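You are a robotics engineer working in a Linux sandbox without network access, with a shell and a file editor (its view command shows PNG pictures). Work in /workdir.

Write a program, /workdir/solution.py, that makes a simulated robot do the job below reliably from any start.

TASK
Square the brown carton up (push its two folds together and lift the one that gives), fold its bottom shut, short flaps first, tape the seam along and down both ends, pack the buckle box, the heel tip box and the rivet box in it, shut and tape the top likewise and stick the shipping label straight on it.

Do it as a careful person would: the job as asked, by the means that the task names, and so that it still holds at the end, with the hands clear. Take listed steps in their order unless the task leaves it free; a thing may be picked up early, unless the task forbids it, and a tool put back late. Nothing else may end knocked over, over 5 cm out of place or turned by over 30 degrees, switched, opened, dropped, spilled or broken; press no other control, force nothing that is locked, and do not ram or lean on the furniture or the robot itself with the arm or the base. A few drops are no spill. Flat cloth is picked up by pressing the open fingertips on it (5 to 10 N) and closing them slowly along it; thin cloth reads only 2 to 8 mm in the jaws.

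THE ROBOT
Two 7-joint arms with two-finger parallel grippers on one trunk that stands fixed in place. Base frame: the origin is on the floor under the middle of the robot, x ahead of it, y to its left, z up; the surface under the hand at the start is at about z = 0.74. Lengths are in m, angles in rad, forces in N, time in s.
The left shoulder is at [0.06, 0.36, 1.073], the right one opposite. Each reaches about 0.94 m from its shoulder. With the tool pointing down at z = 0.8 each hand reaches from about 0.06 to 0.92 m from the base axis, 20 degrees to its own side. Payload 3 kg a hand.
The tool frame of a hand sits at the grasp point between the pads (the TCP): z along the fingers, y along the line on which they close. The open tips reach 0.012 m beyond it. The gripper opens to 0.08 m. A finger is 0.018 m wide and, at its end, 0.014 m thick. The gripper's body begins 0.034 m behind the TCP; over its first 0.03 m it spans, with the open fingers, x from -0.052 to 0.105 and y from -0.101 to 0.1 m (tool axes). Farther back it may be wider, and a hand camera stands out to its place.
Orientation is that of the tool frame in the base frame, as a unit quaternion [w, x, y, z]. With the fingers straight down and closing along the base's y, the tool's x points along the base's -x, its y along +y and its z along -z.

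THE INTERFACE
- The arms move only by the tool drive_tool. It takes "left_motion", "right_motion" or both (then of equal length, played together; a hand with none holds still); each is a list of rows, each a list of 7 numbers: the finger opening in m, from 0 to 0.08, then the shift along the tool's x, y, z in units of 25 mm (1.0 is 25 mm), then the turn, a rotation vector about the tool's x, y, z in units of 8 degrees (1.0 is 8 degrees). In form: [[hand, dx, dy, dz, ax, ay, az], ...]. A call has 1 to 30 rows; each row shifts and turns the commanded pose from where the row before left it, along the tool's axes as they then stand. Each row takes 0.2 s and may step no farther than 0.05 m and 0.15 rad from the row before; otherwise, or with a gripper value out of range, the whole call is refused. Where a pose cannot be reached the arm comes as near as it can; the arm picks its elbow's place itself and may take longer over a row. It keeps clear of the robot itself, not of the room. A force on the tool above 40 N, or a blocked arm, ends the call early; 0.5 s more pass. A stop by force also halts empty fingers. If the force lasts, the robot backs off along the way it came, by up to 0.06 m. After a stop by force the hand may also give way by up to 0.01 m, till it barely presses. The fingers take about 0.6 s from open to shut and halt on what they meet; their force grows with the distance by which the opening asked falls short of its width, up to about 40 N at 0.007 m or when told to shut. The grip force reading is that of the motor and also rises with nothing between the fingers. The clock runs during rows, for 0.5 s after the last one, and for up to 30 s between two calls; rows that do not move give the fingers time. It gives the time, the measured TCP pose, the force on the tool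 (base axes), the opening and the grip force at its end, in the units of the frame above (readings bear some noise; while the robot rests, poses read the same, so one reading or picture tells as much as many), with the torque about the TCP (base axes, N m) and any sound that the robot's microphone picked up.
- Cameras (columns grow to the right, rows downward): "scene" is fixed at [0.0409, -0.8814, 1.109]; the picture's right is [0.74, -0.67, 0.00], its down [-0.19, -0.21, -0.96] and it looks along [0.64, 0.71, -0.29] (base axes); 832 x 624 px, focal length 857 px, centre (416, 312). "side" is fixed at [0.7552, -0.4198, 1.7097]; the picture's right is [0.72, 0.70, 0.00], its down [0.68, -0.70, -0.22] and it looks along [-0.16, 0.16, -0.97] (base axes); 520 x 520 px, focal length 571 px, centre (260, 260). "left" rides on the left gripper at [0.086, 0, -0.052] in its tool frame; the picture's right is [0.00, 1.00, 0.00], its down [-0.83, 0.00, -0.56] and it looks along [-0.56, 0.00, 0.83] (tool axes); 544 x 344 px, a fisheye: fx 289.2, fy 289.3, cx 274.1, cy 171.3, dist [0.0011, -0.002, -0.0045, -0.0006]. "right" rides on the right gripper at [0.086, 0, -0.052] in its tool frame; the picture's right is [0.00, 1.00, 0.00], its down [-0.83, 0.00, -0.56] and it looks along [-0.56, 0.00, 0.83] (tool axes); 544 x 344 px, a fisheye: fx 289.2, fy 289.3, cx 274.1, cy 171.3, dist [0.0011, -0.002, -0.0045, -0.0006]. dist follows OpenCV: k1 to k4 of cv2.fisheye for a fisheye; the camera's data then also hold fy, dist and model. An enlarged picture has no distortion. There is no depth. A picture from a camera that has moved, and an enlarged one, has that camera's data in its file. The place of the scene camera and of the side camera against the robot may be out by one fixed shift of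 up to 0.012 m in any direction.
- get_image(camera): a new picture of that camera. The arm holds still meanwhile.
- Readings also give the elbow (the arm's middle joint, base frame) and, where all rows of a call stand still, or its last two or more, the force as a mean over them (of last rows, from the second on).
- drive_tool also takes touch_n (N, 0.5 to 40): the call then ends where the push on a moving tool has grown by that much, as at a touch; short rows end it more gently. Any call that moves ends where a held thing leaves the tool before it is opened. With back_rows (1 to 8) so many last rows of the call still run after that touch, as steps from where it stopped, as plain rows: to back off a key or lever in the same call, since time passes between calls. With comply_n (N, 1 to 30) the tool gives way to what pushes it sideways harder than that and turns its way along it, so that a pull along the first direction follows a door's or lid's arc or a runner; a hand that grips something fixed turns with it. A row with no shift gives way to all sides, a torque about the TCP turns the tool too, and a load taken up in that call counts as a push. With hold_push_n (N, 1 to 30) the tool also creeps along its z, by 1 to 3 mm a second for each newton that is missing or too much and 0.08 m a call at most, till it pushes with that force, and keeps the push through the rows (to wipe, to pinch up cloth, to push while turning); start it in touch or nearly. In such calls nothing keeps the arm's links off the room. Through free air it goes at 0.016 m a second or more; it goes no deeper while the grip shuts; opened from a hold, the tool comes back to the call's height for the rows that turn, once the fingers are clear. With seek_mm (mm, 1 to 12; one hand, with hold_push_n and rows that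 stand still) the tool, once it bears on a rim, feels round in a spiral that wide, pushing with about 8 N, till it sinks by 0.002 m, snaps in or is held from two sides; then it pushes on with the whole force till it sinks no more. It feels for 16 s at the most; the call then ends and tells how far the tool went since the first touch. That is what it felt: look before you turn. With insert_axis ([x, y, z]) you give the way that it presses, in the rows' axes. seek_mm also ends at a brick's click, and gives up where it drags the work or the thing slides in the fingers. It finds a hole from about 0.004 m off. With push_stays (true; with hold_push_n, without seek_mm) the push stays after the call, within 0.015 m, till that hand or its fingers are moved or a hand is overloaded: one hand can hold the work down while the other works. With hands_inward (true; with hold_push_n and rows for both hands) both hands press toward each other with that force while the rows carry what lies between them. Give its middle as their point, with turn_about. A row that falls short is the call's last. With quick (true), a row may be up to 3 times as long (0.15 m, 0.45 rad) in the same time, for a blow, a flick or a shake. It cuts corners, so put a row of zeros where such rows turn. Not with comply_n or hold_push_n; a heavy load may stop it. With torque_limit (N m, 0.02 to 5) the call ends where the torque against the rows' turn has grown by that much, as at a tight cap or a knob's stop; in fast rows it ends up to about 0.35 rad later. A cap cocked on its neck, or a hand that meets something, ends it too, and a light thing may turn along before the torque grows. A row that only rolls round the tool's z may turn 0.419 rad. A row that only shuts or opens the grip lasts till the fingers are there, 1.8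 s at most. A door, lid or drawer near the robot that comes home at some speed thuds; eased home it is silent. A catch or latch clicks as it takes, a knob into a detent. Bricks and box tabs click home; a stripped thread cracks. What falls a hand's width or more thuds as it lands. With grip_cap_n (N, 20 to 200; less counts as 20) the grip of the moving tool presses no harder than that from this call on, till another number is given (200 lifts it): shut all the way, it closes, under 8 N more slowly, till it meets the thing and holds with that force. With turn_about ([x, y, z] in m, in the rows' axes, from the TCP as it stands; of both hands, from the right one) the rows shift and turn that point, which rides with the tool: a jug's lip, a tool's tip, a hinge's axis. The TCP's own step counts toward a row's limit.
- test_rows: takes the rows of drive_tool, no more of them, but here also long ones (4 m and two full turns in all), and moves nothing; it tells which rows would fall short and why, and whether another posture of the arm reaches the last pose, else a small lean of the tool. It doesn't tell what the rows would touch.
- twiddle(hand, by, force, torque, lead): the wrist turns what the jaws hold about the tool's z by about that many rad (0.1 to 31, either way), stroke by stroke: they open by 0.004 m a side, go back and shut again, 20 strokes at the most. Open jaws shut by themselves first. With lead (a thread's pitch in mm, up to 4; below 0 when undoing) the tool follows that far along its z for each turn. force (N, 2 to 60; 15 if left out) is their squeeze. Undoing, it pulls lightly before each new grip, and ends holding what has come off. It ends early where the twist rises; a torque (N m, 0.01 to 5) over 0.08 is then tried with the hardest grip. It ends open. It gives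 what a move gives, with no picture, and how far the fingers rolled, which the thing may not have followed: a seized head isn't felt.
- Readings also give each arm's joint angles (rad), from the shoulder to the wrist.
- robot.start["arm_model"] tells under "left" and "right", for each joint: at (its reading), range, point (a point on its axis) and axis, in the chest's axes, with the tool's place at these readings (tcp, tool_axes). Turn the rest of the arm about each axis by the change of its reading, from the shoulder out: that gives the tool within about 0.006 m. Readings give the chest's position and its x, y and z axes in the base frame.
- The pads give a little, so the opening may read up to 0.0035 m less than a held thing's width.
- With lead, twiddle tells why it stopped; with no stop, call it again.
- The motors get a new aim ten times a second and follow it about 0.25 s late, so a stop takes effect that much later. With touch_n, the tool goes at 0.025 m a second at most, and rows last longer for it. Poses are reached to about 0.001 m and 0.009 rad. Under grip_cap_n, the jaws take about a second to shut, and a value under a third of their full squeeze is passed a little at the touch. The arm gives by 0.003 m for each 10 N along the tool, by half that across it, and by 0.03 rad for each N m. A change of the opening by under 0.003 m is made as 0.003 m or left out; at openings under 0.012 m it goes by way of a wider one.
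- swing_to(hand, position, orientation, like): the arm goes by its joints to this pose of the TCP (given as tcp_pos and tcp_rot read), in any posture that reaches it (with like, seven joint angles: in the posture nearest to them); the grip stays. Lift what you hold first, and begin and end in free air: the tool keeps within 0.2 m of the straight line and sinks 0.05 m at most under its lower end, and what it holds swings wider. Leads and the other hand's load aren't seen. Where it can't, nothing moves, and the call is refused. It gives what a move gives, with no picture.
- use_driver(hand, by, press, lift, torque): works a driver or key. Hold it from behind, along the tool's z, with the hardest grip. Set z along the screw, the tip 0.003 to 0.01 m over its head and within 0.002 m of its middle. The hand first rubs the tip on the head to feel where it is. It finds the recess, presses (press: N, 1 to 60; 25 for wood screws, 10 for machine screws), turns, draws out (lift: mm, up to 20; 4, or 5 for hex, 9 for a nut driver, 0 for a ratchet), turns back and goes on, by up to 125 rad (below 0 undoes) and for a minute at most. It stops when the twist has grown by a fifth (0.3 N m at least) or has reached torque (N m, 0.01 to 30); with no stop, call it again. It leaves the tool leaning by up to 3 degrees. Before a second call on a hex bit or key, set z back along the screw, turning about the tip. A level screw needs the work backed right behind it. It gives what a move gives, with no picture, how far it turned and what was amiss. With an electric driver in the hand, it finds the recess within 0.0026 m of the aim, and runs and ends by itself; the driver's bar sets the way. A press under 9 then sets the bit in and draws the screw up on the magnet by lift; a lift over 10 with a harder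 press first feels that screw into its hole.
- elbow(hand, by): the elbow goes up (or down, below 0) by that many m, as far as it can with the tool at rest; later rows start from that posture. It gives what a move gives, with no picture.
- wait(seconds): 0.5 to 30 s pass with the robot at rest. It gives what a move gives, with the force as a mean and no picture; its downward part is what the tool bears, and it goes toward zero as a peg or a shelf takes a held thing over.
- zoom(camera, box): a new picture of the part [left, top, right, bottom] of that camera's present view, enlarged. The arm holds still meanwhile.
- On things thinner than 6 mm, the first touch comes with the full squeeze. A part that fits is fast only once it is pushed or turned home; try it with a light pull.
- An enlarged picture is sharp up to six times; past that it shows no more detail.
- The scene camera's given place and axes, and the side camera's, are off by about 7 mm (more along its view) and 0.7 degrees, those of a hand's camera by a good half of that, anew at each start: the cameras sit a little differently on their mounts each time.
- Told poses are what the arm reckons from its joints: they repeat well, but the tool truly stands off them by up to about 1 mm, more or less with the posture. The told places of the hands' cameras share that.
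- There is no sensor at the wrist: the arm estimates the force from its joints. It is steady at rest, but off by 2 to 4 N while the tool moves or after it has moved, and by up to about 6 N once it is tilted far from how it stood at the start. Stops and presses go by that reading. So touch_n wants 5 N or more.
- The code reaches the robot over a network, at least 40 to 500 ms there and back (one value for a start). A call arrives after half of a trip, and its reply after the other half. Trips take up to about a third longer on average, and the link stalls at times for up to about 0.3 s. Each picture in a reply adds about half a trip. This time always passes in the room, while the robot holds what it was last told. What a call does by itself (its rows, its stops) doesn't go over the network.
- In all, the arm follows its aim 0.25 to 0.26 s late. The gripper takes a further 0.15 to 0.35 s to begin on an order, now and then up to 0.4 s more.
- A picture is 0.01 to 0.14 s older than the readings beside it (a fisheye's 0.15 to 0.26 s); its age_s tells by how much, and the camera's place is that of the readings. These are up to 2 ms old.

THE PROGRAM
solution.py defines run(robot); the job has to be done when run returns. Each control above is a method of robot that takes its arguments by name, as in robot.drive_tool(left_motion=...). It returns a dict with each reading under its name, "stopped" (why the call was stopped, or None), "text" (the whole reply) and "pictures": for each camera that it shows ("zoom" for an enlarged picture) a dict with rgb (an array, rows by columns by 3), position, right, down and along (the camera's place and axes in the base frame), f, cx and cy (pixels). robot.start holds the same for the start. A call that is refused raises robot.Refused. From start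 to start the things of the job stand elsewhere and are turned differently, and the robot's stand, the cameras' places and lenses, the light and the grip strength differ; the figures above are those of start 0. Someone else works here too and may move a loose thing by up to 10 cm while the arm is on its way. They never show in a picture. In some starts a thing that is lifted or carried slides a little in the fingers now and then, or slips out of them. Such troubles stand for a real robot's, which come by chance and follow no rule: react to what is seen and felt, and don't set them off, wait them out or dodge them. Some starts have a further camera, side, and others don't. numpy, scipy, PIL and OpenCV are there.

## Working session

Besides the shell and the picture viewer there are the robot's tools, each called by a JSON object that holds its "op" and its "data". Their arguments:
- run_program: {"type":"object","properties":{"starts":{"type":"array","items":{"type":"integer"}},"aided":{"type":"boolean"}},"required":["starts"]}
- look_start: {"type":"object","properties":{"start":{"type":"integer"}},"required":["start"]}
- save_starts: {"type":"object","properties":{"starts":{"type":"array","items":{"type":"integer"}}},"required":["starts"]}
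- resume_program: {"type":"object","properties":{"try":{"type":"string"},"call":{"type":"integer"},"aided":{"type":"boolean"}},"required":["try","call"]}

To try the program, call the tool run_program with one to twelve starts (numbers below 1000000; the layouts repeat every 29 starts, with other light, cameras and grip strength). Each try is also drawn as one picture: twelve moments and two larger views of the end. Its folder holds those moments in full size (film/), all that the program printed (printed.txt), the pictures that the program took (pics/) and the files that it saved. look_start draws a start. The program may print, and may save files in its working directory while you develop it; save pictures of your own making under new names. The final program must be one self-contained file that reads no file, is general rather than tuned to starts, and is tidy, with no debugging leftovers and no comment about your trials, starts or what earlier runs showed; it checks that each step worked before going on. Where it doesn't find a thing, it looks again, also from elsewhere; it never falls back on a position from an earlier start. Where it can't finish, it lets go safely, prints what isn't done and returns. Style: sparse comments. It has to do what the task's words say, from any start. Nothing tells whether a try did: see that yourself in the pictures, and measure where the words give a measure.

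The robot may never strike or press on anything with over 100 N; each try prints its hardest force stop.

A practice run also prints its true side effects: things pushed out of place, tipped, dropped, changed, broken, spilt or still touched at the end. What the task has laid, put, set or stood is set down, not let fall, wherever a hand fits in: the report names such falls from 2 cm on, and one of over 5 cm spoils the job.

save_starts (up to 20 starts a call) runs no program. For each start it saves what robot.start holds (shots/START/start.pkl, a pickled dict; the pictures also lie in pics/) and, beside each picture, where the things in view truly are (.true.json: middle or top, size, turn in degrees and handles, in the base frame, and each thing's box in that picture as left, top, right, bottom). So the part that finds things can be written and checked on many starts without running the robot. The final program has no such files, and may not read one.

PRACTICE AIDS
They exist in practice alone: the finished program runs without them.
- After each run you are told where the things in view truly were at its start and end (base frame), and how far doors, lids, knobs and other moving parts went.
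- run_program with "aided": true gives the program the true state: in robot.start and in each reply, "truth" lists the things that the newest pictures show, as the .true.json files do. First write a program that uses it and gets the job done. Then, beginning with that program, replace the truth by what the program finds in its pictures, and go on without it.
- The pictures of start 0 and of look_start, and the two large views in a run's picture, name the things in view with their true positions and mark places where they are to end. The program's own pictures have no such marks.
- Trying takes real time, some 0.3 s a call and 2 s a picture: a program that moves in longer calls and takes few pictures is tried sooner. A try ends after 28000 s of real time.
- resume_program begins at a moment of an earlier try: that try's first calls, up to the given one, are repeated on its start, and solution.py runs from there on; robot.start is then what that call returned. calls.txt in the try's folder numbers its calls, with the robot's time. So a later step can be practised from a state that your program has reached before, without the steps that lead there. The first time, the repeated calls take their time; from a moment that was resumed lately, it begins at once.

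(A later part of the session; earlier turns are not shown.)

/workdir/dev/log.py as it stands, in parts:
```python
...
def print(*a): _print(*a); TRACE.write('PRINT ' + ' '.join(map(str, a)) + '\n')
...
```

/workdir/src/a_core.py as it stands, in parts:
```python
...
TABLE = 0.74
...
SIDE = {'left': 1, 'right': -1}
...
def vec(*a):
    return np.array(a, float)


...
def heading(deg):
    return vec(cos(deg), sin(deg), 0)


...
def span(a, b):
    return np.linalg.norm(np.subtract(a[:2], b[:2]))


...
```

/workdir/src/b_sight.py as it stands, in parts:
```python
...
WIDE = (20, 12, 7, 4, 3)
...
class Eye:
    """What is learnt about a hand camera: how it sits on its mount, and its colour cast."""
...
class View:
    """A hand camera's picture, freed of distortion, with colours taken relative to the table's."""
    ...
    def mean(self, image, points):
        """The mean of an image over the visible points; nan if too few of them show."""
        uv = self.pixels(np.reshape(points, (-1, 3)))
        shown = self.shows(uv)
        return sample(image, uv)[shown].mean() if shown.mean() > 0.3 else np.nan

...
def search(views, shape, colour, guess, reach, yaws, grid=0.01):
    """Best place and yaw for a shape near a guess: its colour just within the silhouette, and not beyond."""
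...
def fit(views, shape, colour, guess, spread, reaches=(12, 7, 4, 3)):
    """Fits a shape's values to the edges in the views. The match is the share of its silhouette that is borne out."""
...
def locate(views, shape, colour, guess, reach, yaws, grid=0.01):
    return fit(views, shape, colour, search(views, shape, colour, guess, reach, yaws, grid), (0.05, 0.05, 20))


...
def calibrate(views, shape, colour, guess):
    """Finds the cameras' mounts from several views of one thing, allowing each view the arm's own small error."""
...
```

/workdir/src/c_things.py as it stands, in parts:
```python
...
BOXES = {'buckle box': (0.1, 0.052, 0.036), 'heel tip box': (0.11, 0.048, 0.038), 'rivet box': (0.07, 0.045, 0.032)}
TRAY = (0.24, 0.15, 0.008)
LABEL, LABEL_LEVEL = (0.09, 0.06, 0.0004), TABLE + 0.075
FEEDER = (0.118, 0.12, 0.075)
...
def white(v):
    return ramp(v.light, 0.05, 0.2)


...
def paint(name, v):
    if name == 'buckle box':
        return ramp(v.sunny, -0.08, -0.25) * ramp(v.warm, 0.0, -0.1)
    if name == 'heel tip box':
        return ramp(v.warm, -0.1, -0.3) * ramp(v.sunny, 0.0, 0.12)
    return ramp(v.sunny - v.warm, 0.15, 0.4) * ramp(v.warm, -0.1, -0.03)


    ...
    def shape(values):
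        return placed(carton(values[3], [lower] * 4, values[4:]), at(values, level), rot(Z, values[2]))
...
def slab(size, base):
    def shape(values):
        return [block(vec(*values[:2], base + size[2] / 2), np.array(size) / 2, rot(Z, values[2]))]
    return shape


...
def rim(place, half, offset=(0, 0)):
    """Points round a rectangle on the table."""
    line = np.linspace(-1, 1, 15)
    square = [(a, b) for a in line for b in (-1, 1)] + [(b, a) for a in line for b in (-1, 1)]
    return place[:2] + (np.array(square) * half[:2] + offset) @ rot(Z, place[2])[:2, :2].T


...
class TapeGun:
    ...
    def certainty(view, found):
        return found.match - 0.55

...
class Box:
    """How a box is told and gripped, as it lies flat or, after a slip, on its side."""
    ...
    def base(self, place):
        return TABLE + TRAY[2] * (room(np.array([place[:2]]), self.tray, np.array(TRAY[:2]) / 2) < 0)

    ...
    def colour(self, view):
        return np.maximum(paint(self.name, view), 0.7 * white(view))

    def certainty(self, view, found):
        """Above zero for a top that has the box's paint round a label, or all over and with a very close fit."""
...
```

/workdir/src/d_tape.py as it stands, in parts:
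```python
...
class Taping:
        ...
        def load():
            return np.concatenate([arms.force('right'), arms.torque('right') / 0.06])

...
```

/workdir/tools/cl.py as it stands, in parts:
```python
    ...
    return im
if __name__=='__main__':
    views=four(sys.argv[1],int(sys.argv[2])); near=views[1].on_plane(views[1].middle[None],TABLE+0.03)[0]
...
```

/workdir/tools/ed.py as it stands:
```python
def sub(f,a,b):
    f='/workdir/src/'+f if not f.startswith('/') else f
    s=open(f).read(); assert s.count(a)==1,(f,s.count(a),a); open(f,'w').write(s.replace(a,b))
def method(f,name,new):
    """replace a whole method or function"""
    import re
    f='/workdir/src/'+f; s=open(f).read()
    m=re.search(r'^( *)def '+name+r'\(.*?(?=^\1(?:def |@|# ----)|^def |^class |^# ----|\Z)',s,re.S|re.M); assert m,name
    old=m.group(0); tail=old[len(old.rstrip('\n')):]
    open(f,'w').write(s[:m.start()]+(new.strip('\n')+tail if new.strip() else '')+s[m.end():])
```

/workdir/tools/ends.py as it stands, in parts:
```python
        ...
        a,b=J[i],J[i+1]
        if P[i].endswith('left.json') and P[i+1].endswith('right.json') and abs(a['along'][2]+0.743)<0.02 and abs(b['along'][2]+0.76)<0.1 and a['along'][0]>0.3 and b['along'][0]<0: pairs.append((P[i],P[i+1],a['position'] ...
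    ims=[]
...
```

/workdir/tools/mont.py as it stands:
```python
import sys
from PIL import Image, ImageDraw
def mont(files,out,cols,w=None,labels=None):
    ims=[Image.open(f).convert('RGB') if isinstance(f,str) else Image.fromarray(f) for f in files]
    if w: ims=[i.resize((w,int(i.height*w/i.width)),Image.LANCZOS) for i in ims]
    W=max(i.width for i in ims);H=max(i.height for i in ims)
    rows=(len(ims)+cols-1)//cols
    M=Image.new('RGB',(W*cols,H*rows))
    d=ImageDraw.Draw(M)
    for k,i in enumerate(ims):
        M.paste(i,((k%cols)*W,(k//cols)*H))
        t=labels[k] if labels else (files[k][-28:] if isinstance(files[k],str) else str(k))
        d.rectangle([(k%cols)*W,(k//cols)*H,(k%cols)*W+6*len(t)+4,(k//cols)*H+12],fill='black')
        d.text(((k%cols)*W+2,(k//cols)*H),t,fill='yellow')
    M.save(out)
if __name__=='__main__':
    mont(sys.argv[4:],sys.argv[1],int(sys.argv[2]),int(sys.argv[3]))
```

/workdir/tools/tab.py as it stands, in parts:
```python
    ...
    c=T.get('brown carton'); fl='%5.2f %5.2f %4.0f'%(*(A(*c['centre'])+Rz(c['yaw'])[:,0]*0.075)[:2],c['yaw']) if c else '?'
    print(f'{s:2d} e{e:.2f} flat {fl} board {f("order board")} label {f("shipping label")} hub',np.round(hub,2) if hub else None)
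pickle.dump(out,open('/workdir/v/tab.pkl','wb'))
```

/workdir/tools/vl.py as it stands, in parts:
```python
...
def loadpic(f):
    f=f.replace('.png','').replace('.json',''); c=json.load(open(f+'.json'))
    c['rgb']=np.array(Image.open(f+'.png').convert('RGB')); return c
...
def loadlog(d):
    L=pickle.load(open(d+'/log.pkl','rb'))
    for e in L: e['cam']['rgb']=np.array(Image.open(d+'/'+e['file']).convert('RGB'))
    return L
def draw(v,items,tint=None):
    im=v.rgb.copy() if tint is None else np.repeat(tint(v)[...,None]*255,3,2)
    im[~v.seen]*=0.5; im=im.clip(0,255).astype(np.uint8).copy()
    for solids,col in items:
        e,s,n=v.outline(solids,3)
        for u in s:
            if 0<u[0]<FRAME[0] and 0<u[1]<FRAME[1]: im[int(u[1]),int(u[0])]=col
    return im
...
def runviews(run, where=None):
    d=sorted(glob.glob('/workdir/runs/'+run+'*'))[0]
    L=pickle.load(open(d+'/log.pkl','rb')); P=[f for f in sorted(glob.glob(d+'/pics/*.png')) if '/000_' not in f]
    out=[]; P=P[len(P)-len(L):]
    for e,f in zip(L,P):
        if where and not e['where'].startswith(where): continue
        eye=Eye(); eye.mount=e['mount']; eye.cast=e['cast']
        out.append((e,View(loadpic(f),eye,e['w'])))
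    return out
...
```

```bash
cd /workdir; cat > /tmp/a.py <<'EOF'
exec(open('/workdir/tools/vl.py').read())
d='runs/091_start127/pics/'
eye=Eye(); View(loadpic(d+'002_left'),eye,0.08); print('cast',np.exp(eye.cast))
tray=vec(0.619,0.126,157); feeder=vec(0.852,0.007,17)
ims=[]
for n in ('303','305','307','309','321'):
    v=View(loadpic(d+n+'_left'),eye,0.08)
    for side in (False,True):
        b=Box('rivet box',side,'left',tray,feeder)
        f=locate([v],b.shape,b.colour,tray,0.16,b.yaws)
        top=b.base(f.values)+b.size[2]
        rims=[np.insert(rim(f.values,b.size/2-i),2,top,1) for i in (0.0025,0.014)]
        print(n,side,f.values,round(f.match,2),[round(float(v.mean(paint(b.name,v),p)),2) for p in rims],'warm',[round(float(v.mean(v.warm,p)),2) for p in rims],'sunny',[round(float(v.mean(v.sunny,p)),2) for p in rims],'light',[round(float(v.mean(v.light,p)),2) for p in rims],round(b.certainty(v,f),2))
        if not side: ims.append(draw(v,[(b.shape(f.values),(255,0,0))],b.colour))
M=np.hstack([im[60:380,300:620] for im in ims[:4]]); Image.fromarray(M).save('pics/t.png')
EOF
python3 /tmp/a.py
```

```text
cast [172.8354 179.7874 173.9147]
303 False [ 0.5357  0.1535 66.7421] 0.73 [0.75, 0.0] warm [0.16, 0.04] sunny [0.56, 0.01] light [-0.22, -0.1] 0.18
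303 True [ 0.5356  0.1533 71.3652] 0.58 [0.59, 0.0] warm [0.14, 0.04] sunny [0.42, 0.01] light [-0.17, -0.12] -1
305 False [ 0.5371  0.152  66.8172] 0.79 [0.04, 0.0] warm [0.11, 0.06] sunny [0.21, -0.02] light [0.17, 0.32] -1
305 True [ 0.5395  0.155  74.2574] 0.66 [0.03, 0.0] warm [0.1, 0.06] sunny [0.15, -0.02] light [0.16, 0.3] -1
307 False [ 0.5329  0.1542 66.6544] 0.97 [0.11, 0.0] warm [0.12, 0.05] sunny [0.24, -0.01] light [0.08, 0.23] -1
307 True [ 0.5306  0.1516 76.9959] 0.62 [0.01, 0.0] warm [0.1, 0.05] sunny [0.15, -0.01] light [0.09, 0.28] -1
309 False [ 0.536   0.1536 66.2386] 0.68 [0.75, 0.0] warm [0.16, 0.05] sunny [0.52, 0.0] light [-0.05, 0.13] 0.13
309 True [ 0.5366  0.1525 66.7347] 0.96 [0.68, 0.0] warm [0.15, 0.05] sunny [0.44, -0.01] light [-0.04, -0.01] -1
321 False [ 0.5362  0.1539 66.218 ] 0.73 [0.76, 0.0] warm [0.16, 0.04] sunny [0.58, 0.01] light [-0.29, -0.14] 0.18
321 True [  0.5576   0.1628 156.546 ] 0.32 [0.17, 0.08] warm [0.16, 0.14] sunny [0.23, 0.15] light [-0.45, -0.42] -1
```

View /workdir/pics/t.png

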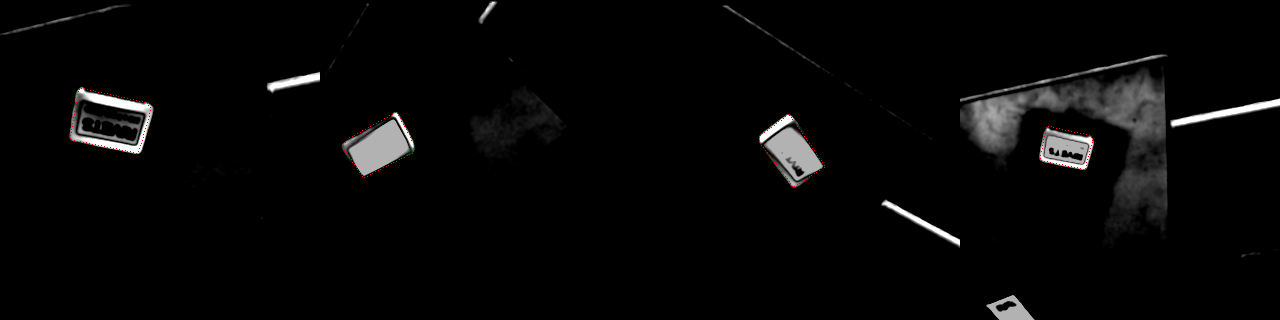

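```bash
cd /workdir; cat > tools/boxtest.py <<'EOF'
# how often a box is told from its first view, over grid phases
exec(open('/workdir/tools/vl.py').read())
from multiprocessing import Pool
cv2.setNumThreads(1)
def cases(d):
    try: L=pickle.load(open(d+'/log.pkl','rb'))
    except Exception: return []
    P=[f for f in sorted(glob.glob(d+'/pics/*.png')) if '/000_' not in f]; P=P[len(P)-len(L):]
    if len(P)!=len(L): return []
    T0={}
    for e in L:
        for k,t in e['truth'].items(): T0.setdefault(k,t)
    if 'order board' not in T0 or 'label feeder' not in T0: return []
    tray=vec(*T0['order board']['centre'][:2],T0['order board']['yaw']); feeder=vec(*T0['label feeder']['centre'][:2],T0['label feeder']['yaw']+90)
    out=[]
    for e,f in zip(L,P):
        if not e['where'].startswith('find:'): continue
        on=[n for n in BOXES if n in e['truth'] and span(np.array(e['truth'][n]['centre']),tray)<0.13]
        cam=json.load(open(f[:-4]+'.json')); p=np.array(cam['position']); a=np.array(cam['along']); hit=p+a*(0.77-p[2])/a[2]
        if on and span(hit,tray)<0.06: out.append((f,e['mount'],e['cast'],e['w'],e['hand'],on[0],e['truth'][on[0]],tray,feeder))
    return out
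def test(c):
    f,mount,cast,w,hand,name,t,tray,feeder=c
    eye=Eye(); eye.mount,eye.cast=mount,cast; v=View(loadpic(f),eye,w); rng=np.random.default_rng(1); res=''
    for k in range(6):
        near=tray+vec(*rng.uniform(-0.005,0.005,2),0)
        B=[Box(name,s,hand,near,feeder) for s in (False,True)]
        F={b:locate([v],b.shape,b.colour,near,0.16,b.yaws) for b in B}
        b=max(F,key=lambda b:b.certainty(v,F[b]))
        ok=b.certainty(v,F[b])>0; right=span(F[b].values,np.array(t['centre']))<0.006 and not b.on_side
        res+='.' if ok and right else 'W' if ok else 'r' if span(F[B[0]].values,np.array(t['centre']))<0.006 else 'm'
    return f,name,res
if __name__=='__main__':
    C=[c for d in sorted(glob.glob('/workdir/runs/07[5-9]*')+glob.glob('/workdir/runs/06[09]*')+glob.glob('/workdir/runs/058*')) for c in cases(d)]
    eye=Eye(); d='/workdir/runs/091_start127/pics/'; View(loadpic(d+'002_left'),eye,0.08)
    C+=[(d+n+'_left.png',np.zeros(6),eye.cast,0.08,'left','rivet box',{'centre':[0.535,0.151,0.764]},vec(0.619,0.126,157),vec(0.852,0.007,17)) for n in ('303','305','307','309','321')]
    with Pool(os.cpu_count()) as p: R=p.map(test,C)
    s=''.join(r[2] for r in R); print(len(R),{k:s.count(k) for k in '.Wrm'})
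    for f,n,r in R:
        if r!='......': print(f[14:],n,r)
EOF
nproc; time python3 tools/boxtest.py
```

```text
2
129 {'.': 718, 'W': 0, 'r': 19, 'm': 37}
058_start15/pics/238_left.png buckle box mm....
060_start16/pics/225_left.png buckle box .....m
060_start2/pics/246_right.png buckle box m...m.
060_start3/pics/339_right.png buckle box ...m.m
060_start3/pics/357_right.png buckle box .....m
060_start3/pics/371_right.png buckle box m.....
060_start3/pics/375_right.png buckle box .m...m
060_start3/pics/388_right.png buckle box m.....
060_start3/pics/392_right.png buckle box .....m
069_start9/pics/239_left.png buckle box ..m...
069_start9/pics/262_left.png heel tip box mrrmmr
069_start9/pics/264_left.png heel tip box m.mmm.
075_start23/pics/260_right.png buckle box ..mm..
075_start23/pics/292_right.png heel tip box .m..m.
075_start28/pics/281_left.png heel tip box ..m...
077_start44/pics/248_left.png buckle box m...m.
077_start44/pics/295_left.png rivet box ...m.m
077_start49/pics/236_right.png buckle box ..m...
077_start49/pics/259_left.png heel tip box .m..mm
077_start49/pics/262_left.png heel tip box rrmrrm
079_start50/pics/389_right.png buckle box m.....
091_start127/pics/305_left.png rivet box rrrrrr
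091_start127/pics/307_left.png rivet box rrrrrr
real	1m2.593s
user	1m56.866s
sys	0m0.643s
```

```bash
cd /workdir; cp -r src v/src_090; cat > /tmp/e.py <<'EOF'
exec(open('/workdir/tools/ed.py').read())
sub('c_things.py',"""        return np.maximum(paint(self.name, view), 0.7 * white(view))
""","""        frame = paint(self.name, view)
        framed = cv2.morphologyEx(cv2.blur(frame, (2, 2)), cv2.MORPH_CLOSE, np.ones((51, 51)))
        return np.maximum(frame, 0.7 * np.maximum(framed, white(view)))
""")
EOF
python3 /tmp/e.py; time python3 tools/boxtest.py
```

```text
129 {'.': 734, 'W': 0, 'r': 23, 'm': 17}
058_start15/pics/238_left.png buckle box m.....
060_start16/pics/225_left.png buckle box .....m
069_start9/pics/239_left.png buckle box ..m...
069_start9/pics/262_left.png heel tip box mrrmrr
069_start9/pics/264_left.png heel tip box ..m.m.
075_start23/pics/260_right.png buckle box .mmm..
075_start23/pics/292_right.png heel tip box .m..m.
075_start28/pics/281_left.png heel tip box ..m...
077_start49/pics/236_right.png buckle box ..m...
077_start49/pics/259_left.png heel tip box .m..mm
077_start49/pics/262_left.png heel tip box rrrrrr
077_start49/pics/264_left.png heel tip box ...r..
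091_start127/pics/305_left.png rivet box rrrrrr
091_start127/pics/307_left.png rivet box rrrrrr
real	1m16.989s
user	2m24.016s
sys	0m0.552s
```

```bash
cd /workdir; cat > /tmp/b.py <<'EOF'
src=open('/workdir/tools/boxtest.py').read().split("if __name__")[0]; exec(src)
want=['075_start23/pics/260','077_start49/pics/259','077_start49/pics/262','069_start9/pics/262']
ims=[];ims2=[]
for wn in want:
    c=[c for c in cases('/workdir/runs/'+wn.split('/')[0]) if wn in c[0]][0]
    f,mount,cast,w,hand,name,t,tray,feeder=c
    eye=Eye(); eye.mount,eye.cast=mount,cast; v=View(loadpic(f),eye,w); rng=np.random.default_rng(1); items=[]
    for k in range(6):
        near=tray+vec(*rng.uniform(-0.005,0.005,2),0); b=Box(name,False,hand,near,feeder)
        g=search([v],b.shape,b.colour,near,0.16,b.yaws); F=fit([v],b.shape,b.colour,g,(0.05,0.05,20)); items.append((b.shape(g),(255,0,0)))
        print(wn,g,F.values,round(F.match,2),round(b.certainty(v,F),2),t['centre'])
    ims.append(draw(v,items,b.colour)[100:420,240:560]); ims2.append(draw(v,[])[100:420,240:560])
Image.fromarray(np.vstack([np.hstack(ims),np.hstack(ims2)])).save('pics/t.png')
EOF
python3 /tmp/b.py | awk 'NR%2==0'
```

```text
075_start23/pics/260 [  0.5964   0.0085 110.    ] [  0.6036   0.0138 112.4041] 0.54 -1 [0.583, 0.007, 0.766]
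075_start23/pics/260 [  0.5933   0.0131 110.    ] [  0.6036   0.0138 112.4003] 0.54 -1 [0.583, 0.007, 0.766]
075_start23/pics/260 [  0.5925   0.0044 110.    ] [  0.5845   0.006  112.626 ] 0.67 0.12 [0.583, 0.007, 0.766]
077_start49/pics/259 [ 0.5344  0.0545 50.    ] [ 0.5423  0.0535 49.7527] 0.53 -1 [0.529, 0.065, 0.767]
077_start49/pics/259 [ 0.5313  0.0591 50.    ] [ 0.5304  0.0635 49.6001] 0.63 0.08 [0.529, 0.065, 0.767]
077_start49/pics/259 [ 0.5405  0.0604 50.    ] [ 0.5423  0.0535 49.735 ] 0.54 -1 [0.529, 0.065, 0.767]
077_start49/pics/262 [ 0.5344  0.0645 50.    ] [ 0.5298  0.0645 49.3406] 0.55 -0.0 [0.529, 0.065, 0.767]
077_start49/pics/262 [ 0.5313  0.0591 50.    ] [ 0.5298  0.0645 49.3947] 0.55 -0.0 [0.529, 0.065, 0.767]
077_start49/pics/262 [ 0.5405  0.0604 40.    ] [ 0.5298  0.0645 49.3632] 0.55 -0.0 [0.529, 0.065, 0.767]
069_start9/pics/262 [ 0.6364  0.1865 40.    ] [ 0.6291  0.1863 40.5111] 0.55 -0.0 [0.63, 0.188, 0.767]
069_start9/pics/262 [ 0.6333  0.1811 40.    ] [ 0.6413  0.1802 40.6158] 0.49 -1 [0.63, 0.188, 0.767]
069_start9/pics/262 [ 0.6325  0.1824 40.    ] [ 0.6308  0.1878 40.559 ] 0.47 -0.08 [0.63, 0.188, 0.767]
```

View /workdir/pics/t.png

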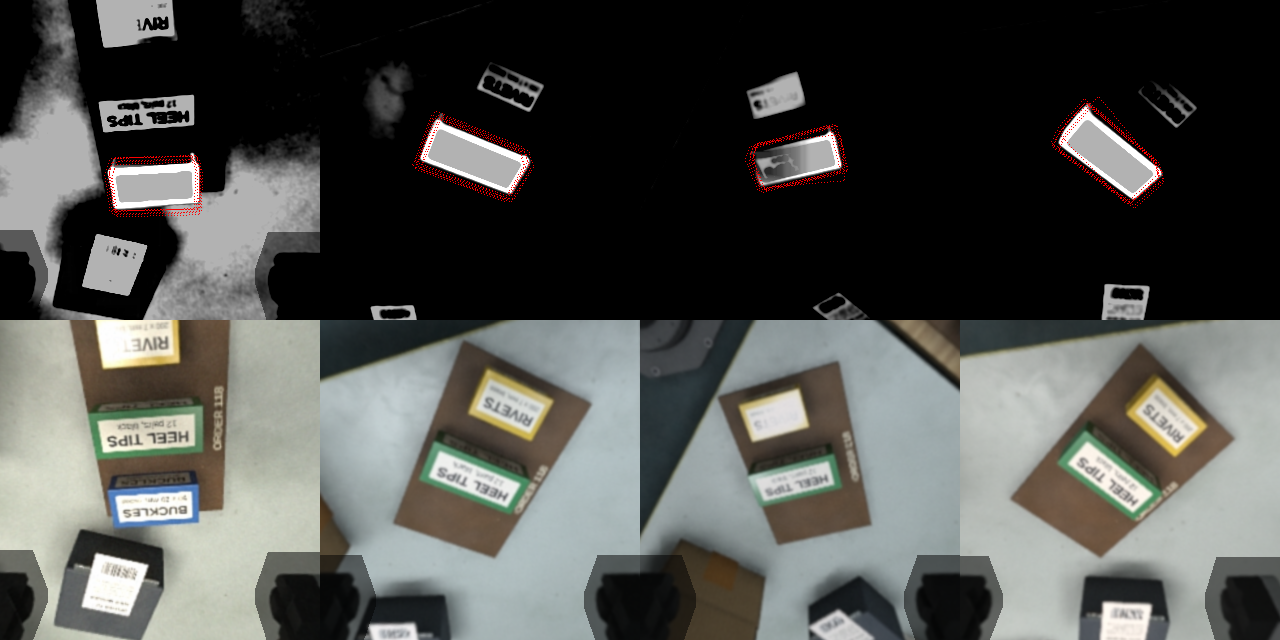

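```bash
cd /workdir; cat src/f_square.py | sed -n 1,140p
```

```text
    # ---- squaring up

    def find_tube(self, expected):
        """Finds the carton while it lies, flat or opened, with its yaw such that it opens by its right fold."""
        for azimuth, distance, turn in ((55, 0.4, 40), (25, 0.45, 90), (85, 0.42, 90)):
            views = self.look_from_sides(at(self.place, TABLE + 0.03), azimuth, distance, 55)
            fits = []
            for opening in sorted((2, 30, 60, 90), key=lambda angle: abs(angle - expected)):
                guess = search(views, tube, brown, vec(*self.place, opening), 0.14,
                               self.place[2] + np.arange(-turn, turn + 1, 10), 0.02)
                fits.append(fit(views, tube, brown, guess, (0.05, 0.05, 20, 1 if opening == 2 else 20), WIDE))
                if fits[-1].match > 0.8:
                    break
            best = max(fits, key=lambda f: f.match)
            if best.match > 0.5:
                self.place = best.values[:3].copy()
                if best.values[3] < 12:
                    self.place[2] = max(self.place[2] + vec(0, 180), key=lambda yaw: self.slits(views, yaw))
                self.place[2] = wrap(self.place[2] + 90) - 90
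                return best.values[3]
        raise Trouble('the carton was not found')

    def slits(self, views, yaw):
        """How dark it is where the slits between the flat's upper flaps would be at a yaw."""
        across = np.concatenate([np.linspace(0.06, 0.11, 8), -np.linspace(0.06, 0.11, 8)])
        grid = np.array([[[u, v, 0] for u in np.linspace(-0.04, -0.02, 21)] for v in across])
        points = at(self.place, TABLE + 0.0125) + grid @ rot(Z, yaw).T
        lights = [sample(view.light, view.pixels(points)) for view in views]
        return sum(np.median(np.median(light, axis=1) - light.min(1)) for light in lights)

    def drag_flat(self, goal):
        """Slides the flat to a place under the right fingertips, clear of the other things. Circling eases its turn."""
        start = self.place
        turn = np.clip(goal[2] - start[2], -100, 100)
        goal = vec(*goal[:2], start[2] + turn)
        things = np.vstack([self.fixtures, gun_rim(self.gun)])
        height = TABLE + 0.008 + TIP
        first = rot(Z, -turn / 2) @ DOWN
        way = []
        for k, f in enumerate(np.linspace(0, 1, 13 + int(abs(turn) / 2))[1:]):
            sway = min(0.009, abs(turn) / 2000, (1 - f) * 0.1)
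            place = cleared(things, start + (goal - start) * vec(min(1, 2 * f), min(1, 2 * f), f), FLAT, 0.011 + sway)
            way.append(Pose(at(place, height) + heading(60 * k) * sway, rot(Z, turn * f) @ first, step=0.016))
        self.arms.move(left=self.parked('left'), right=Pose(at(start, 0.95), first, 0.08))
        self.arms.one('right', Pose(at(start, height + 0.035)), Pose(at(start, height + 0.01), step=0.008),
                      Pose(at(start, height), step=0.002))
        self.arms.one('right', *way, Pose(way[-1].p + Z * 0.02, step=0.01))
        self.place = goal

    def make_room(self, goal):
        """Moves the gun aside if it is in the way of the flat's place."""
        aside = self.gun.copy()
        while room(gun_rim(aside), goal, FLAT + (0.09, -0.01)) < 0:
            aside[1] -= 0.01
        if span(aside, self.gun) > 0:
            self.take_gun()
            self.put_gun(aside - Y * 0.01, 0.03)
            self.find_tube(0)

    def lay_flat_ready(self, goal):
        """Brings the flat to where both folds can be reached."""
        for _ in range(8):
            if not self.attempt(self.make_room, goal):
                self.return_gun()
            elif is_near(self.place, goal, 0.012, 4):
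                return
            else:
                self.attempt(self.drag_flat, goal)
            self.find_tube(0)
        raise Trouble('the flat carton would not slide into place')

    def calibrate_eyes(self):
        for _ in range(3):
            target = at(self.place, TABLE)
            views = [view for azimuth in (25, 115, 70) for view in self.look_from_sides(target, azimuth, 0.36, 56)]
            found = calibrate(views, flat, brown, self.place)
            if found.match > 0.8:
                self.place = found.values
                return
            self.find_tube(0)
        raise Trouble('the views of the carton do not agree')

    def open_tube(self, start):
        """Pushes the two folds together and lifts the right one; the base slides away from the things on the left."""
        arms, right = self.arms, heading(self.place[2])
        left_fold = at(self.place, TABLE) - right * (LONG + SHORT * cos(start))

        def folds(angle, push, lift=0.0, step=0.005):
            base = left_fold + right * 1.6 * SHORT * (cos(start) - cos(angle))
            lean = np.clip(angle - 45, 5, 33)
            upper = base + right * 2 * (LONG + SHORT * cos(angle)) + Z * (BOARD + 2 * SHORT * sin(angle) + lift)
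            lower = base + Z * (np.interp(angle, (12, 25, 50, 65), (0.0014, 0.0028, 0.003, 0.005)) + 0.018 * sin(lean))
            return {'left': edge_on(lower + right * push, -right, lean, 0.04, 1, step),
                    'right': edge_on(upper - right * push, right, 15, 0.04, -1, step)}

        apart = folds(start, -0.008, -0.002 if start < 12 else 0)
        arms.both(lambda h: [apart[h]._replace(p=apart[h].p + Z * up, step=step)
                             for up, step in ((0.2, 0.048), (0.02, 0.048), (0, 0.006), (0, 0.006))])
        sag = {hand: arms.lag(hand)[2] * Z for hand in SIDE}

        def follow(pairs):
            arms.both(lambda h: [pair[h]._replace(p=pair[h].p + sag[h]) for pair in pairs])

        if start < 12:
            pushes = ((-0.004, -0.0015), (0.009, -0.001), (0.012, 0.002), (0.013, 0.01))
            follow([*(folds(start, push, lift, 0.002) for push, lift in pushes), folds(12, 0.01), folds(20, 0.007)])
            if (arms.force('right') - arms.force('left')) @ right / 2 < 5:
                raise Trouble('the folds were missed')
        else:
            follow([folds(start, 0.005, 0, 0.002)])
        follow([folds(angle, np.interp(angle, (30, 60), (0.005, 0.003)), np.interp(angle, (65, 80), (0, -0.005)))
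                for angle in steps(max(start, 20), max(start, 79) + 1, 10)])
        arms.bear(16, right=-Z)
        self.place[:2] = (left_fold + right * (1.6 * SHORT * (cos(start) - cos(80)) + LONG + 0.002))[:2]
        self.overfold()

    def overfold(self):
        """Leans the opened carton well past square, so that it springs back to square."""
        arms, right = self.arms, heading(self.place[2])
        base = at(self.place, TABLE + BOARD) + right * LONG

        def at_fold(angle, press):
            fold = base + (2 * SHORT - press) * (right * cos(angle) + Z * sin(angle))
            return edge_on(fold, right, 15, 0.04, -1, 0.008)

        press = (at_fold(80, 0).p - arms.aim['right'].p)[2]
        arms.move(left=[arms.shifted('left', Z * 0.01 - right * 0.012, step=0.005),
                        arms.shifted('left', Z * 0.2 - right * 0.1)],
                  right=[at_fold(84, press), at_fold(90, press)])
        arms.one('right', *(at_fold(a, np.interp(a, (100, 130), (press, 0.001))) for a in steps(90, 133, 7)))
        arms.wait(8)
        arms.one('right', *(at_fold(a, -0.004) for a in (120, 105, 90, 75)))
        arms.one('right', arms.shifted('right', Z * 0.05 + right * 0.03))

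    def release_folds(self):
        """Lets the carton spring back before the hands rise, or they would carry it along."""
        arms, right = self.arms, heading(self.place[2])
        arms.move(left=arms.shifted('left', Z * 0.002 - right * 0.003),
                  right=arms.shifted('right', right * 0.06 + Z * 0.01, step=0.006))
        arms.one('right', arms.shifted('right', right * 0.03 + Z * 0.1))
```

```bash
cd /workdir; cat > /tmp/c.py <<'EOF'
exec(open('/workdir/tools/vl.py').read())
d='runs/091_start127/pics/'
P=[os.path.basename(f)[:-4] for f in sorted(glob.glob(d+'*.png')) if '/000_' not in f]; print(P[:22])
eyes={h:Eye() for h in SIDE}
V=lambda n: View(loadpic(d+n),eyes[n.split('_')[1]],0.08)
views=[V(n) for n in P[:4]]
edge=json.load(open(d+P[2]+'.json'))['position'][0]-0.07
middle=vec(edge+0.2,-0.25,0)
lying=calibrate(views,flat,brown,search(views,flat,tan,middle,0.24,range(-180,0,10),0.02))
tray=locate(views[::2],slab(TRAY,TABLE),tray_colour,middle+0.35*Y,0.24,range(0,180,10)); print(edge,lying,tray)
print(eyes['left'].mount)
feeder=vec(0.852,0.007,17)
old=lambda self,view: np.maximum(paint(self.name,view),0.7*white(view)); new=Box.colour
for col in (old,new):
  Box.colour=col
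  for n,reach in (('303',.16),('305',.22),('307',.22),('309',.36),('321',.16)):
    v=V(n+'_left'); b=Box('rivet box',False,'left',tray.values,feeder)
    g=search([v],b.shape,b.colour,tray.values,reach,b.yaws); f=fit([v],b.shape,b.colour,g,(0.05,0.05,20))
    print(n,g,f.values,round(f.match,2),round(b.certainty(v,f),2),b.base(f.values))
EOF
python3 /tmp/c.py
```

```text
['002_left', '003_right', '005_left', '007_right', '010_left', '011_right', '019_left', '021_right', '029_left', '030_right', '033_left', '034_right', '039_left', '040_right', '047_left', '048_right', '067_left', '068_right', '071_left', '072_right', '079_left', '080_right']
0.4419 Fit(values=array([   0.6447,   -0.3013, -111.5328]), match=np.float64(0.9964093357271095)) Fit(values=array([  0.6186,   0.1274, 156.6039]), match=np.float64(0.8783783783783784))
[-0.0025 -0.0029  0.0047 -0.0054  0.0022  0.0043]
303 [ 0.5386  0.1574 70.    ] [ 0.5351  0.1525 66.5576] 0.76 0.21 0.748
305 [ 0.5386  0.1574 70.    ] [ 0.5359  0.1521 66.7669] 0.71 -1 0.748
307 [ 0.5286  0.1474 60.    ] [ 0.5342  0.1523 66.4051] 0.97 -1 0.748
309 [ 0.5386  0.1474 60.    ] [ 0.5359  0.1525 66.285 ] 0.68 0.13 0.748
321 [ 0.5386  0.1574 70.    ] [ 0.5351  0.1519 66.4762] 0.83 0.28 0.748
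303 [ 0.5386  0.1574 70.    ] [ 0.5352  0.1525 66.5503] 0.76 0.21 0.748
305 [ 0.5386  0.1574 70.    ] [ 0.5359  0.1521 66.7412] 0.71 -1 0.748
307 [ 0.5286  0.1474 60.    ] [ 0.5342  0.1523 66.4313] 0.94 -1 0.748
309 [ 0.5386  0.1474 60.    ] [ 0.5358  0.1524 66.4314] 0.71 0.16 0.748
321 [ 0.5386  0.1574 70.    ] [ 0.5351  0.1519 66.4705] 0.83 0.28 0.748
```

```bash
cd /workdir; python3 - <<'EOF'
s=open('/tmp/c.py').read()
s=s.replace("print(eyes['left'].mount)","""vs=[V(n) for n in P[8:14]]
g=search(vs,flat,brown,vec(0.6,-0.3,-90),0.14,range(-120,-60,10),0.02); print(calibrate(vs,flat,brown,fit(vs,flat,brown,g,(0.05,0.05,20),WIDE).values)); print(eyes['left'].mount)""")
open('/tmp/c.py','w').write(s)
EOF
python3 /tmp/c.py
```

```text
['002_left', '003_right', '005_left', '007_right', '010_left', '011_right', '019_left', '021_right', '029_left', '030_right', '033_left', '034_right', '039_left', '040_right', '047_left', '048_right', '067_left', '068_right', '071_left', '072_right', '079_left', '080_right']
0.4419 Fit(values=array([   0.6447,   -0.3013, -111.5328]), match=np.float64(0.9964093357271095)) Fit(values=array([  0.6186,   0.1274, 156.6039]), match=np.float64(0.8783783783783784))
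Fit(values=array([  0.5608,  -0.2131, -91.7536]), match=np.float64(0.992988606485539))
[-0.0033 -0.0013  0.0084 -0.0027  0.0013 -0.0002]
303 [ 0.5386  0.1474 70.    ] [ 0.5408  0.1489 66.6798] 0.64 -1 0.748
305 [ 0.5386  0.1474 70.    ] [ 0.536   0.1504 67.0024] 0.76 -1 0.748
307 [ 0.5386  0.1474 60.    ] [ 0.536   0.1511 66.6113] 0.97 -1 0.748
309 [ 0.5386  0.1474 70.    ] [ 0.5437  0.1478 66.2979] 0.64 -1 0.748
321 [ 0.5386  0.1474 70.    ] [ 0.5364  0.1503 66.8023] 0.83 0.28 0.748
303 [ 0.5386  0.1474 70.    ] [ 0.5408  0.1489 66.5478] 0.67 -1 0.748
305 [ 0.5386  0.1474 70.    ] [ 0.5359  0.1504 66.9912] 0.74 -1 0.748
307 [ 0.5386  0.1474 60.    ] [ 0.5359  0.1512 66.552 ] 0.94 -1 0.748
309 [ 0.5386  0.1474 60.    ] [ 0.5363  0.1507 66.7933] 0.75 0.2 0.748
321 [ 0.5386  0.1474 70.    ] [ 0.5408  0.1484 66.4906] 0.67 0.12 0.748
```

```bash
cd /workdir; cat > /tmp/e.py <<'EOF'
exec(open('/workdir/tools/ed.py').read())
sub('b_sight.py',"""    return fit(views, shape, colour, search(views, shape, colour, guess, reach, yaws, grid), (0.05, 0.05, 20))
""","""    rough = search(views, shape, colour, guess, reach, yaws, grid)
    fits = [fit(views, shape, colour, rough + shift * grid, (0.05, 0.05, 20)) for shift in (0, X, -X, Y, -Y)]
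    return max(fits, key=lambda f: f.match)
""")
EOF
python3 /tmp/e.py; python3 /tmp/c.py | tail -10 | cut -c1-5 >/dev/null; time python3 tools/boxtest.py; cp src/c_things.py /tmp/c_new.py; cp v/src_090/c_things.py src/c_things.py; echo without closing; python3 tools/boxtest.py; cp /tmp/c_new.py src/c_things.py
```

```text
129 {'.': 750, 'W': 0, 'r': 24, 'm': 0}
069_start9/pics/262_left.png heel tip box rrrrrr
077_start49/pics/262_left.png heel tip box rrrrrr
091_start127/pics/305_left.png rivet box rrrrrr
091_start127/pics/307_left.png rivet box rrrrrr
without closing
129 {'.': 742, 'W': 0, 'r': 24, 'm': 8}
060_start3/pics/339_right.png buckle box ...m.m
060_start3/pics/357_right.png buckle box .....m
060_start3/pics/375_right.png buckle box .....m
060_start3/pics/392_right.png buckle box .....m
069_start9/pics/262_left.png heel tip box rrrrrr
075_start23/pics/260_right.png buckle box ...m..
077_start44/pics/295_left.png rivet box ...m.m
077_start49/pics/262_left.png heel tip box rrrrrr
091_start127/pics/305_left.png rivet box rrrrrr
091_start127/pics/307_left.png rivet box rrrrrr
real	3m28.293s
user	6m35.825s
sys	0m0.586s
```

```bash
cd /workdir; diff -r v/src_090 src; cat > tools/loctest.py <<'EOF'
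# old against new locate on the survey and label pictures of final runs
exec(open('/workdir/tools/vl.py').read())
from multiprocessing import Pool
cv2.setNumThreads(1)
def old(views, shape, colour, guess, reach, yaws, grid=0.01):
    return fit(views, shape, colour, search(views, shape, colour, guess, reach, yaws, grid), (0.05, 0.05, 20))
def one(d):
    d+='/pics/'; P=[os.path.basename(f)[:-4] for f in sorted(glob.glob(d+'*.png')) if '/000_' not in f]
    eyes={h:Eye() for h in SIDE}; V=lambda n: View(loadpic(d+n),eyes[n.split('_')[1]],0.08)
    views=[V(n) for n in P[:4]]; edge=json.load(open(d+P[2]+'.json'))['position'][0]-0.07; middle=vec(edge+0.2,-0.25,0)
    calibrate(views,flat,brown,search(views,flat,tan,middle,0.24,range(-180,0,10),0.02)); s=d[14:-6]
    def both(n,*a):
        nonlocal s
        o,w=old(*a),locate(*a); s+=f" | {n} {span(o.values,w.values)*1000:.1f}mm {w.values[2]-o.values[2]:.1f}d {o.match:.2f}>{w.match:.2f}"; return w
    tray=both('tray',views[::2],slab(TRAY,TABLE),tray_colour,middle+0.35*Y,0.24,range(0,180,10))
    fd=both('feed',views[::2],slab(FEEDER,TABLE),slate,tray.values+0.17*X,0.22,range(-45,45,10))
    both('gun',views[1::2],gun,red,middle-0.35*Y,0.24,range(-180,180,10))
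    lefts=[n for n in P if 'left' in n]; near=fd.values-heading(fd.values[2])*0.038
    both('label',[V(lefts[-2])],slab(LABEL,LABEL_LEVEL),paper,near,0.04,near[2]+np.arange(-15,16,5),0.005)
    return s
if __name__=='__main__':
    with Pool(2) as p: print('\n'.join(p.map(one,sorted(glob.glob('/workdir/runs/09[01]_*')))))
EOF
time python3 tools/loctest.py
```

```text
diff -r v/src_090/b_sight.py src/b_sight.py
210c210,212
<     return fit(views, shape, colour, search(views, shape, colour, guess, reach, yaws, grid), (0.05, 0.05, 20))
---
>     rough = search(views, shape, colour, guess, reach, yaws, grid)
>     fits = [fit(views, shape, colour, rough + shift * grid, (0.05, 0.05, 20)) for shift in (0, X, -X, Y, -Y)]
>     return max(fits, key=lambda f: f.match)
diff -r v/src_090/c_things.py src/c_things.py
203c203,205
<         return np.maximum(paint(self.name, view), 0.7 * white(view))
---
>         frame = paint(self.name, view)
>         framed = cv2.morphologyEx(cv2.blur(frame, (2, 2)), cv2.MORPH_CLOSE, np.ones((51, 51)))
>         return np.maximum(frame, 0.7 * np.maximum(framed, white(view)))
090_start112 | tray 0.0mm 0.0d 0.91>0.91 | feed 0.0mm 0.0d 0.74>0.74 | gun 0.0mm 0.0d 0.87>0.87 | label 0.0mm 0.0d 1.00>1.00
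090_start113 | tray 0.0mm 0.0d 0.88>0.88 | feed 0.0mm 0.0d 0.73>0.73 | gun 0.0mm 0.0d 0.93>0.93 | label 0.0mm 0.0d 0.82>0.82
090_start114 | tray 0.0mm 0.0d 0.85>0.85 | feed 0.0mm 0.0d 0.78>0.78 | gun 0.0mm 0.0d 0.94>0.94 | label 0.0mm 0.0d 0.71>0.71
090_start115 | tray 0.0mm 0.0d 0.85>0.85 | feed 0.0mm 0.0d 0.75>0.76 | gun 0.0mm 0.0d 0.88>0.88 | label 0.0mm 0.0d 0.96>0.96
090_start116 | tray 0.0mm 0.0d 0.94>0.94 | feed 0.0mm 0.0d 0.71>0.71 | gun 0.0mm 0.0d 0.91>0.91 | label 0.0mm 0.0d 0.97>0.97
090_start117 | tray 0.0mm 0.0d 0.86>0.86 | feed 0.0mm 0.0d 0.73>0.73 | gun 0.1mm 0.0d 0.92>0.93 | label 0.0mm 0.0d 0.97>0.97
090_start118 | tray 0.0mm 0.0d 0.81>0.81 | feed 0.0mm 0.0d 0.78>0.78 | gun 0.0mm 0.0d 0.91>0.91 | label 0.0mm 0.0d 0.53>0.53
090_start119 | tray 0.0mm 0.0d 0.85>0.85 | feed 0.0mm 0.0d 0.70>0.70 | gun 0.0mm 0.0d 0.87>0.87 | label 0.0mm -0.0d 0.95>0.97
090_start120 | tray 0.0mm 0.0d 0.88>0.88 | feed 0.0mm 0.0d 0.75>0.75 | gun 0.0mm 0.0d 0.90>0.90 | label 0.0mm 0.0d 0.79>0.79
090_start121 | tray 0.0mm 0.0d 0.92>0.92 | feed 0.0mm 0.0d 0.73>0.73 | gun 0.0mm 0.0d 0.87>0.87 | label 0.0mm 0.0d 0.95>0.95
090_start122 | tray 0.0mm 0.0d 0.88>0.88 | feed 10.9mm -0.1d 0.71>0.81 | gun 0.0mm 0.0d 0.96>0.96 | label 0.0mm 0.0d 0.94>0.94
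090_start123 | tray 0.0mm 0.0d 0.90>0.90 | feed 0.0mm 0.0d 0.72>0.72 | gun 0.0mm 0.0d 0.92>0.92 | label 0.0mm 0.0d 0.97>0.97
091_start124 | tray 0.0mm 0.0d 0.98>0.98 | feed 0.0mm 0.0d 0.78>0.78 | gun 0.0mm 0.0d 0.93>0.93 | label 0.0mm 0.0d 0.95>0.95
091_start125 | tray 0.0mm 0.0d 0.90>0.90 | feed 0.0mm 0.0d 0.82>0.82 | gun 0.0mm 0.0d 0.91>0.91 | label 0.0mm 0.0d 0.98>0.98
091_start126 | tray 0.0mm 0.0d 0.79>0.79 | feed 0.0mm 0.0d 0.70>0.70 | gun 0.0mm 0.0d 0.90>0.90 | label 0.0mm 0.0d 0.94>0.94
091_start127 | tray 0.0mm -0.0d 0.88>0.89 | feed 0.0mm 0.0d 0.76>0.76 | gun 0.0mm -0.0d 0.91>0.92 | label 0.0mm 0.0d 0.67>0.67
091_start128 | tray 0.0mm -0.0d 0.84>0.86 | feed 0.0mm 0.0d 0.73>0.73 | gun 0.0mm 0.0d 0.88>0.88 | label 0.0mm 0.0d 1.00>1.00
091_start129 | tray 0.0mm 0.0d 0.92>0.92 | feed 0.0mm 0.0d 0.72>0.72 | gun 0.0mm 0.0d 0.89>0.89 | label 0.0mm 0.0d 0.95>0.95
091_start130 | tray 0.0mm 0.0d 0.88>0.88 | feed 0.0mm 0.0d 0.76>0.76 | gun 0.0mm 0.0d 0.92>0.92 | label 0.0mm 0.0d 0.98>0.98
091_start131 | tray 0.0mm 0.0d 0.79>0.79 | feed 0.0mm -0.0d 0.77>0.78 | gun 0.0mm 0.0d 0.92>0.92 | label 0.0mm 0.0d 0.96>0.96
091_start132 | tray 0.0mm 0.0d 0.87>0.87 | feed 0.0mm 0.0d 0.73>0.73 | gun 0.0mm 0.0d 0.91>0.91 | label 0.0mm 0.0d 0.97>0.97
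091_start133 | tray 0.0mm 0.0d 0.86>0.86 | feed 0.0mm -0.0d 0.77>0.78 | gun 0.0mm 0.0d 0.88>0.88 | label 0.0mm 0.0d 0.98>0.98
091_start134 | tray 0.0mm 0.0d 0.79>0.79 | feed 0.0mm 0.0d 0.70>0.70 | gun 0.0mm 0.0d 0.91>0.91 | label 0.0mm 0.0d 0.77>0.77
091_start135 | tray 0.0mm 0.0d 0.93>0.93 | feed 0.0mm 0.0d 0.79>0.79 | gun 0.0mm -0.0d 0.91>0.92 | label 0.0mm 0.0d 1.00>1.00
real	1m31.104s
user	2m59.369s
sys	0m0.404s
```

```bash
cd /workdir; cat > /tmp/d.py <<'EOF'
exec(open('/workdir/tools/loctest.py').read().split("if __name__")[0])
ims=[];ims2=[]
for r in ('090_start118','091_start127','090_start114','090_start122'):
    d=f'/workdir/runs/{r}/pics/'; P=[os.path.basename(f)[:-4] for f in sorted(glob.glob(d+'*.png')) if '/000_' not in f]
    eyes={h:Eye() for h in SIDE}; V=lambda n: View(loadpic(d+n),eyes[n.split('_')[1]],0.08)
    views=[V(n) for n in P[:4]]; edge=json.load(open(d+P[2]+'.json'))['position'][0]-0.07; middle=vec(edge+0.2,-0.25,0)
    calibrate(views,flat,brown,search(views,flat,tan,middle,0.24,range(-180,0,10),0.02))
    tray=locate(views[::2],slab(TRAY,TABLE),tray_colour,middle+0.35*Y,0.24,range(0,180,10))
    a=(views[::2],slab(FEEDER,TABLE),slate,tray.values+0.17*X,0.22,range(-45,45,10)); fd=locate(*a); fo=old(*a)
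    near=fd.values-heading(fd.values[2])*0.038; v=V([n for n in P if 'left' in n][-2]); sh=slab(LABEL,LABEL_LEVEL)
    f=locate([v],sh,paper,near,0.04,near[2]+np.arange(-15,16,5),0.005); print(r,'feeder old',fo.values,'new',fd.values,'label',f,'-> feeder',f.values+heading(f.values[2])*0.038)
    ims.append(draw(v,[(sh(f.values),(255,0,0))],paper)[130:390,250:550]); ims2.append(draw(v,[(sh(f.values),(255,0,0))])[130:390,250:550])
Image.fromarray(np.vstack([np.hstack(ims),np.hstack(ims2)])).save('pics/t.png')
EOF
python3 /tmp/d.py
```

```text
090_start118 feeder old [ 0.7688 -0.0576 13.1412] new [ 0.7688 -0.0576 13.1412] label Fit(values=array([ 0.7331, -0.0644, 13.3181]), match=np.float64(0.5263157894736842)) -> feeder [ 0.7701 -0.0556 13.3181]
091_start127 feeder old [ 0.8615  0.0096 15.0952] new [ 0.8615  0.0096 15.0952] label Fit(values=array([ 0.814 , -0.0033, 16.5712]), match=np.float64(0.6666666666666666)) -> feeder [ 0.8504  0.0075 16.5712]
090_start114 feeder old [  0.8213   0.0128 -25.4532] new [  0.8213   0.0128 -25.4532] label Fit(values=array([  0.7878,   0.0281, -25.4504]), match=np.float64(0.711864406779661)) -> feeder [  0.8221   0.0118 -25.4504]
090_start122 feeder old [ 0.7928  0.0174 -7.4406] new [ 0.782   0.0188 -7.5263] label Fit(values=array([ 0.7433,  0.0223, -7.5536]), match=np.float64(0.9354838709677419)) -> feeder [ 0.781   0.0173 -7.5536]
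```

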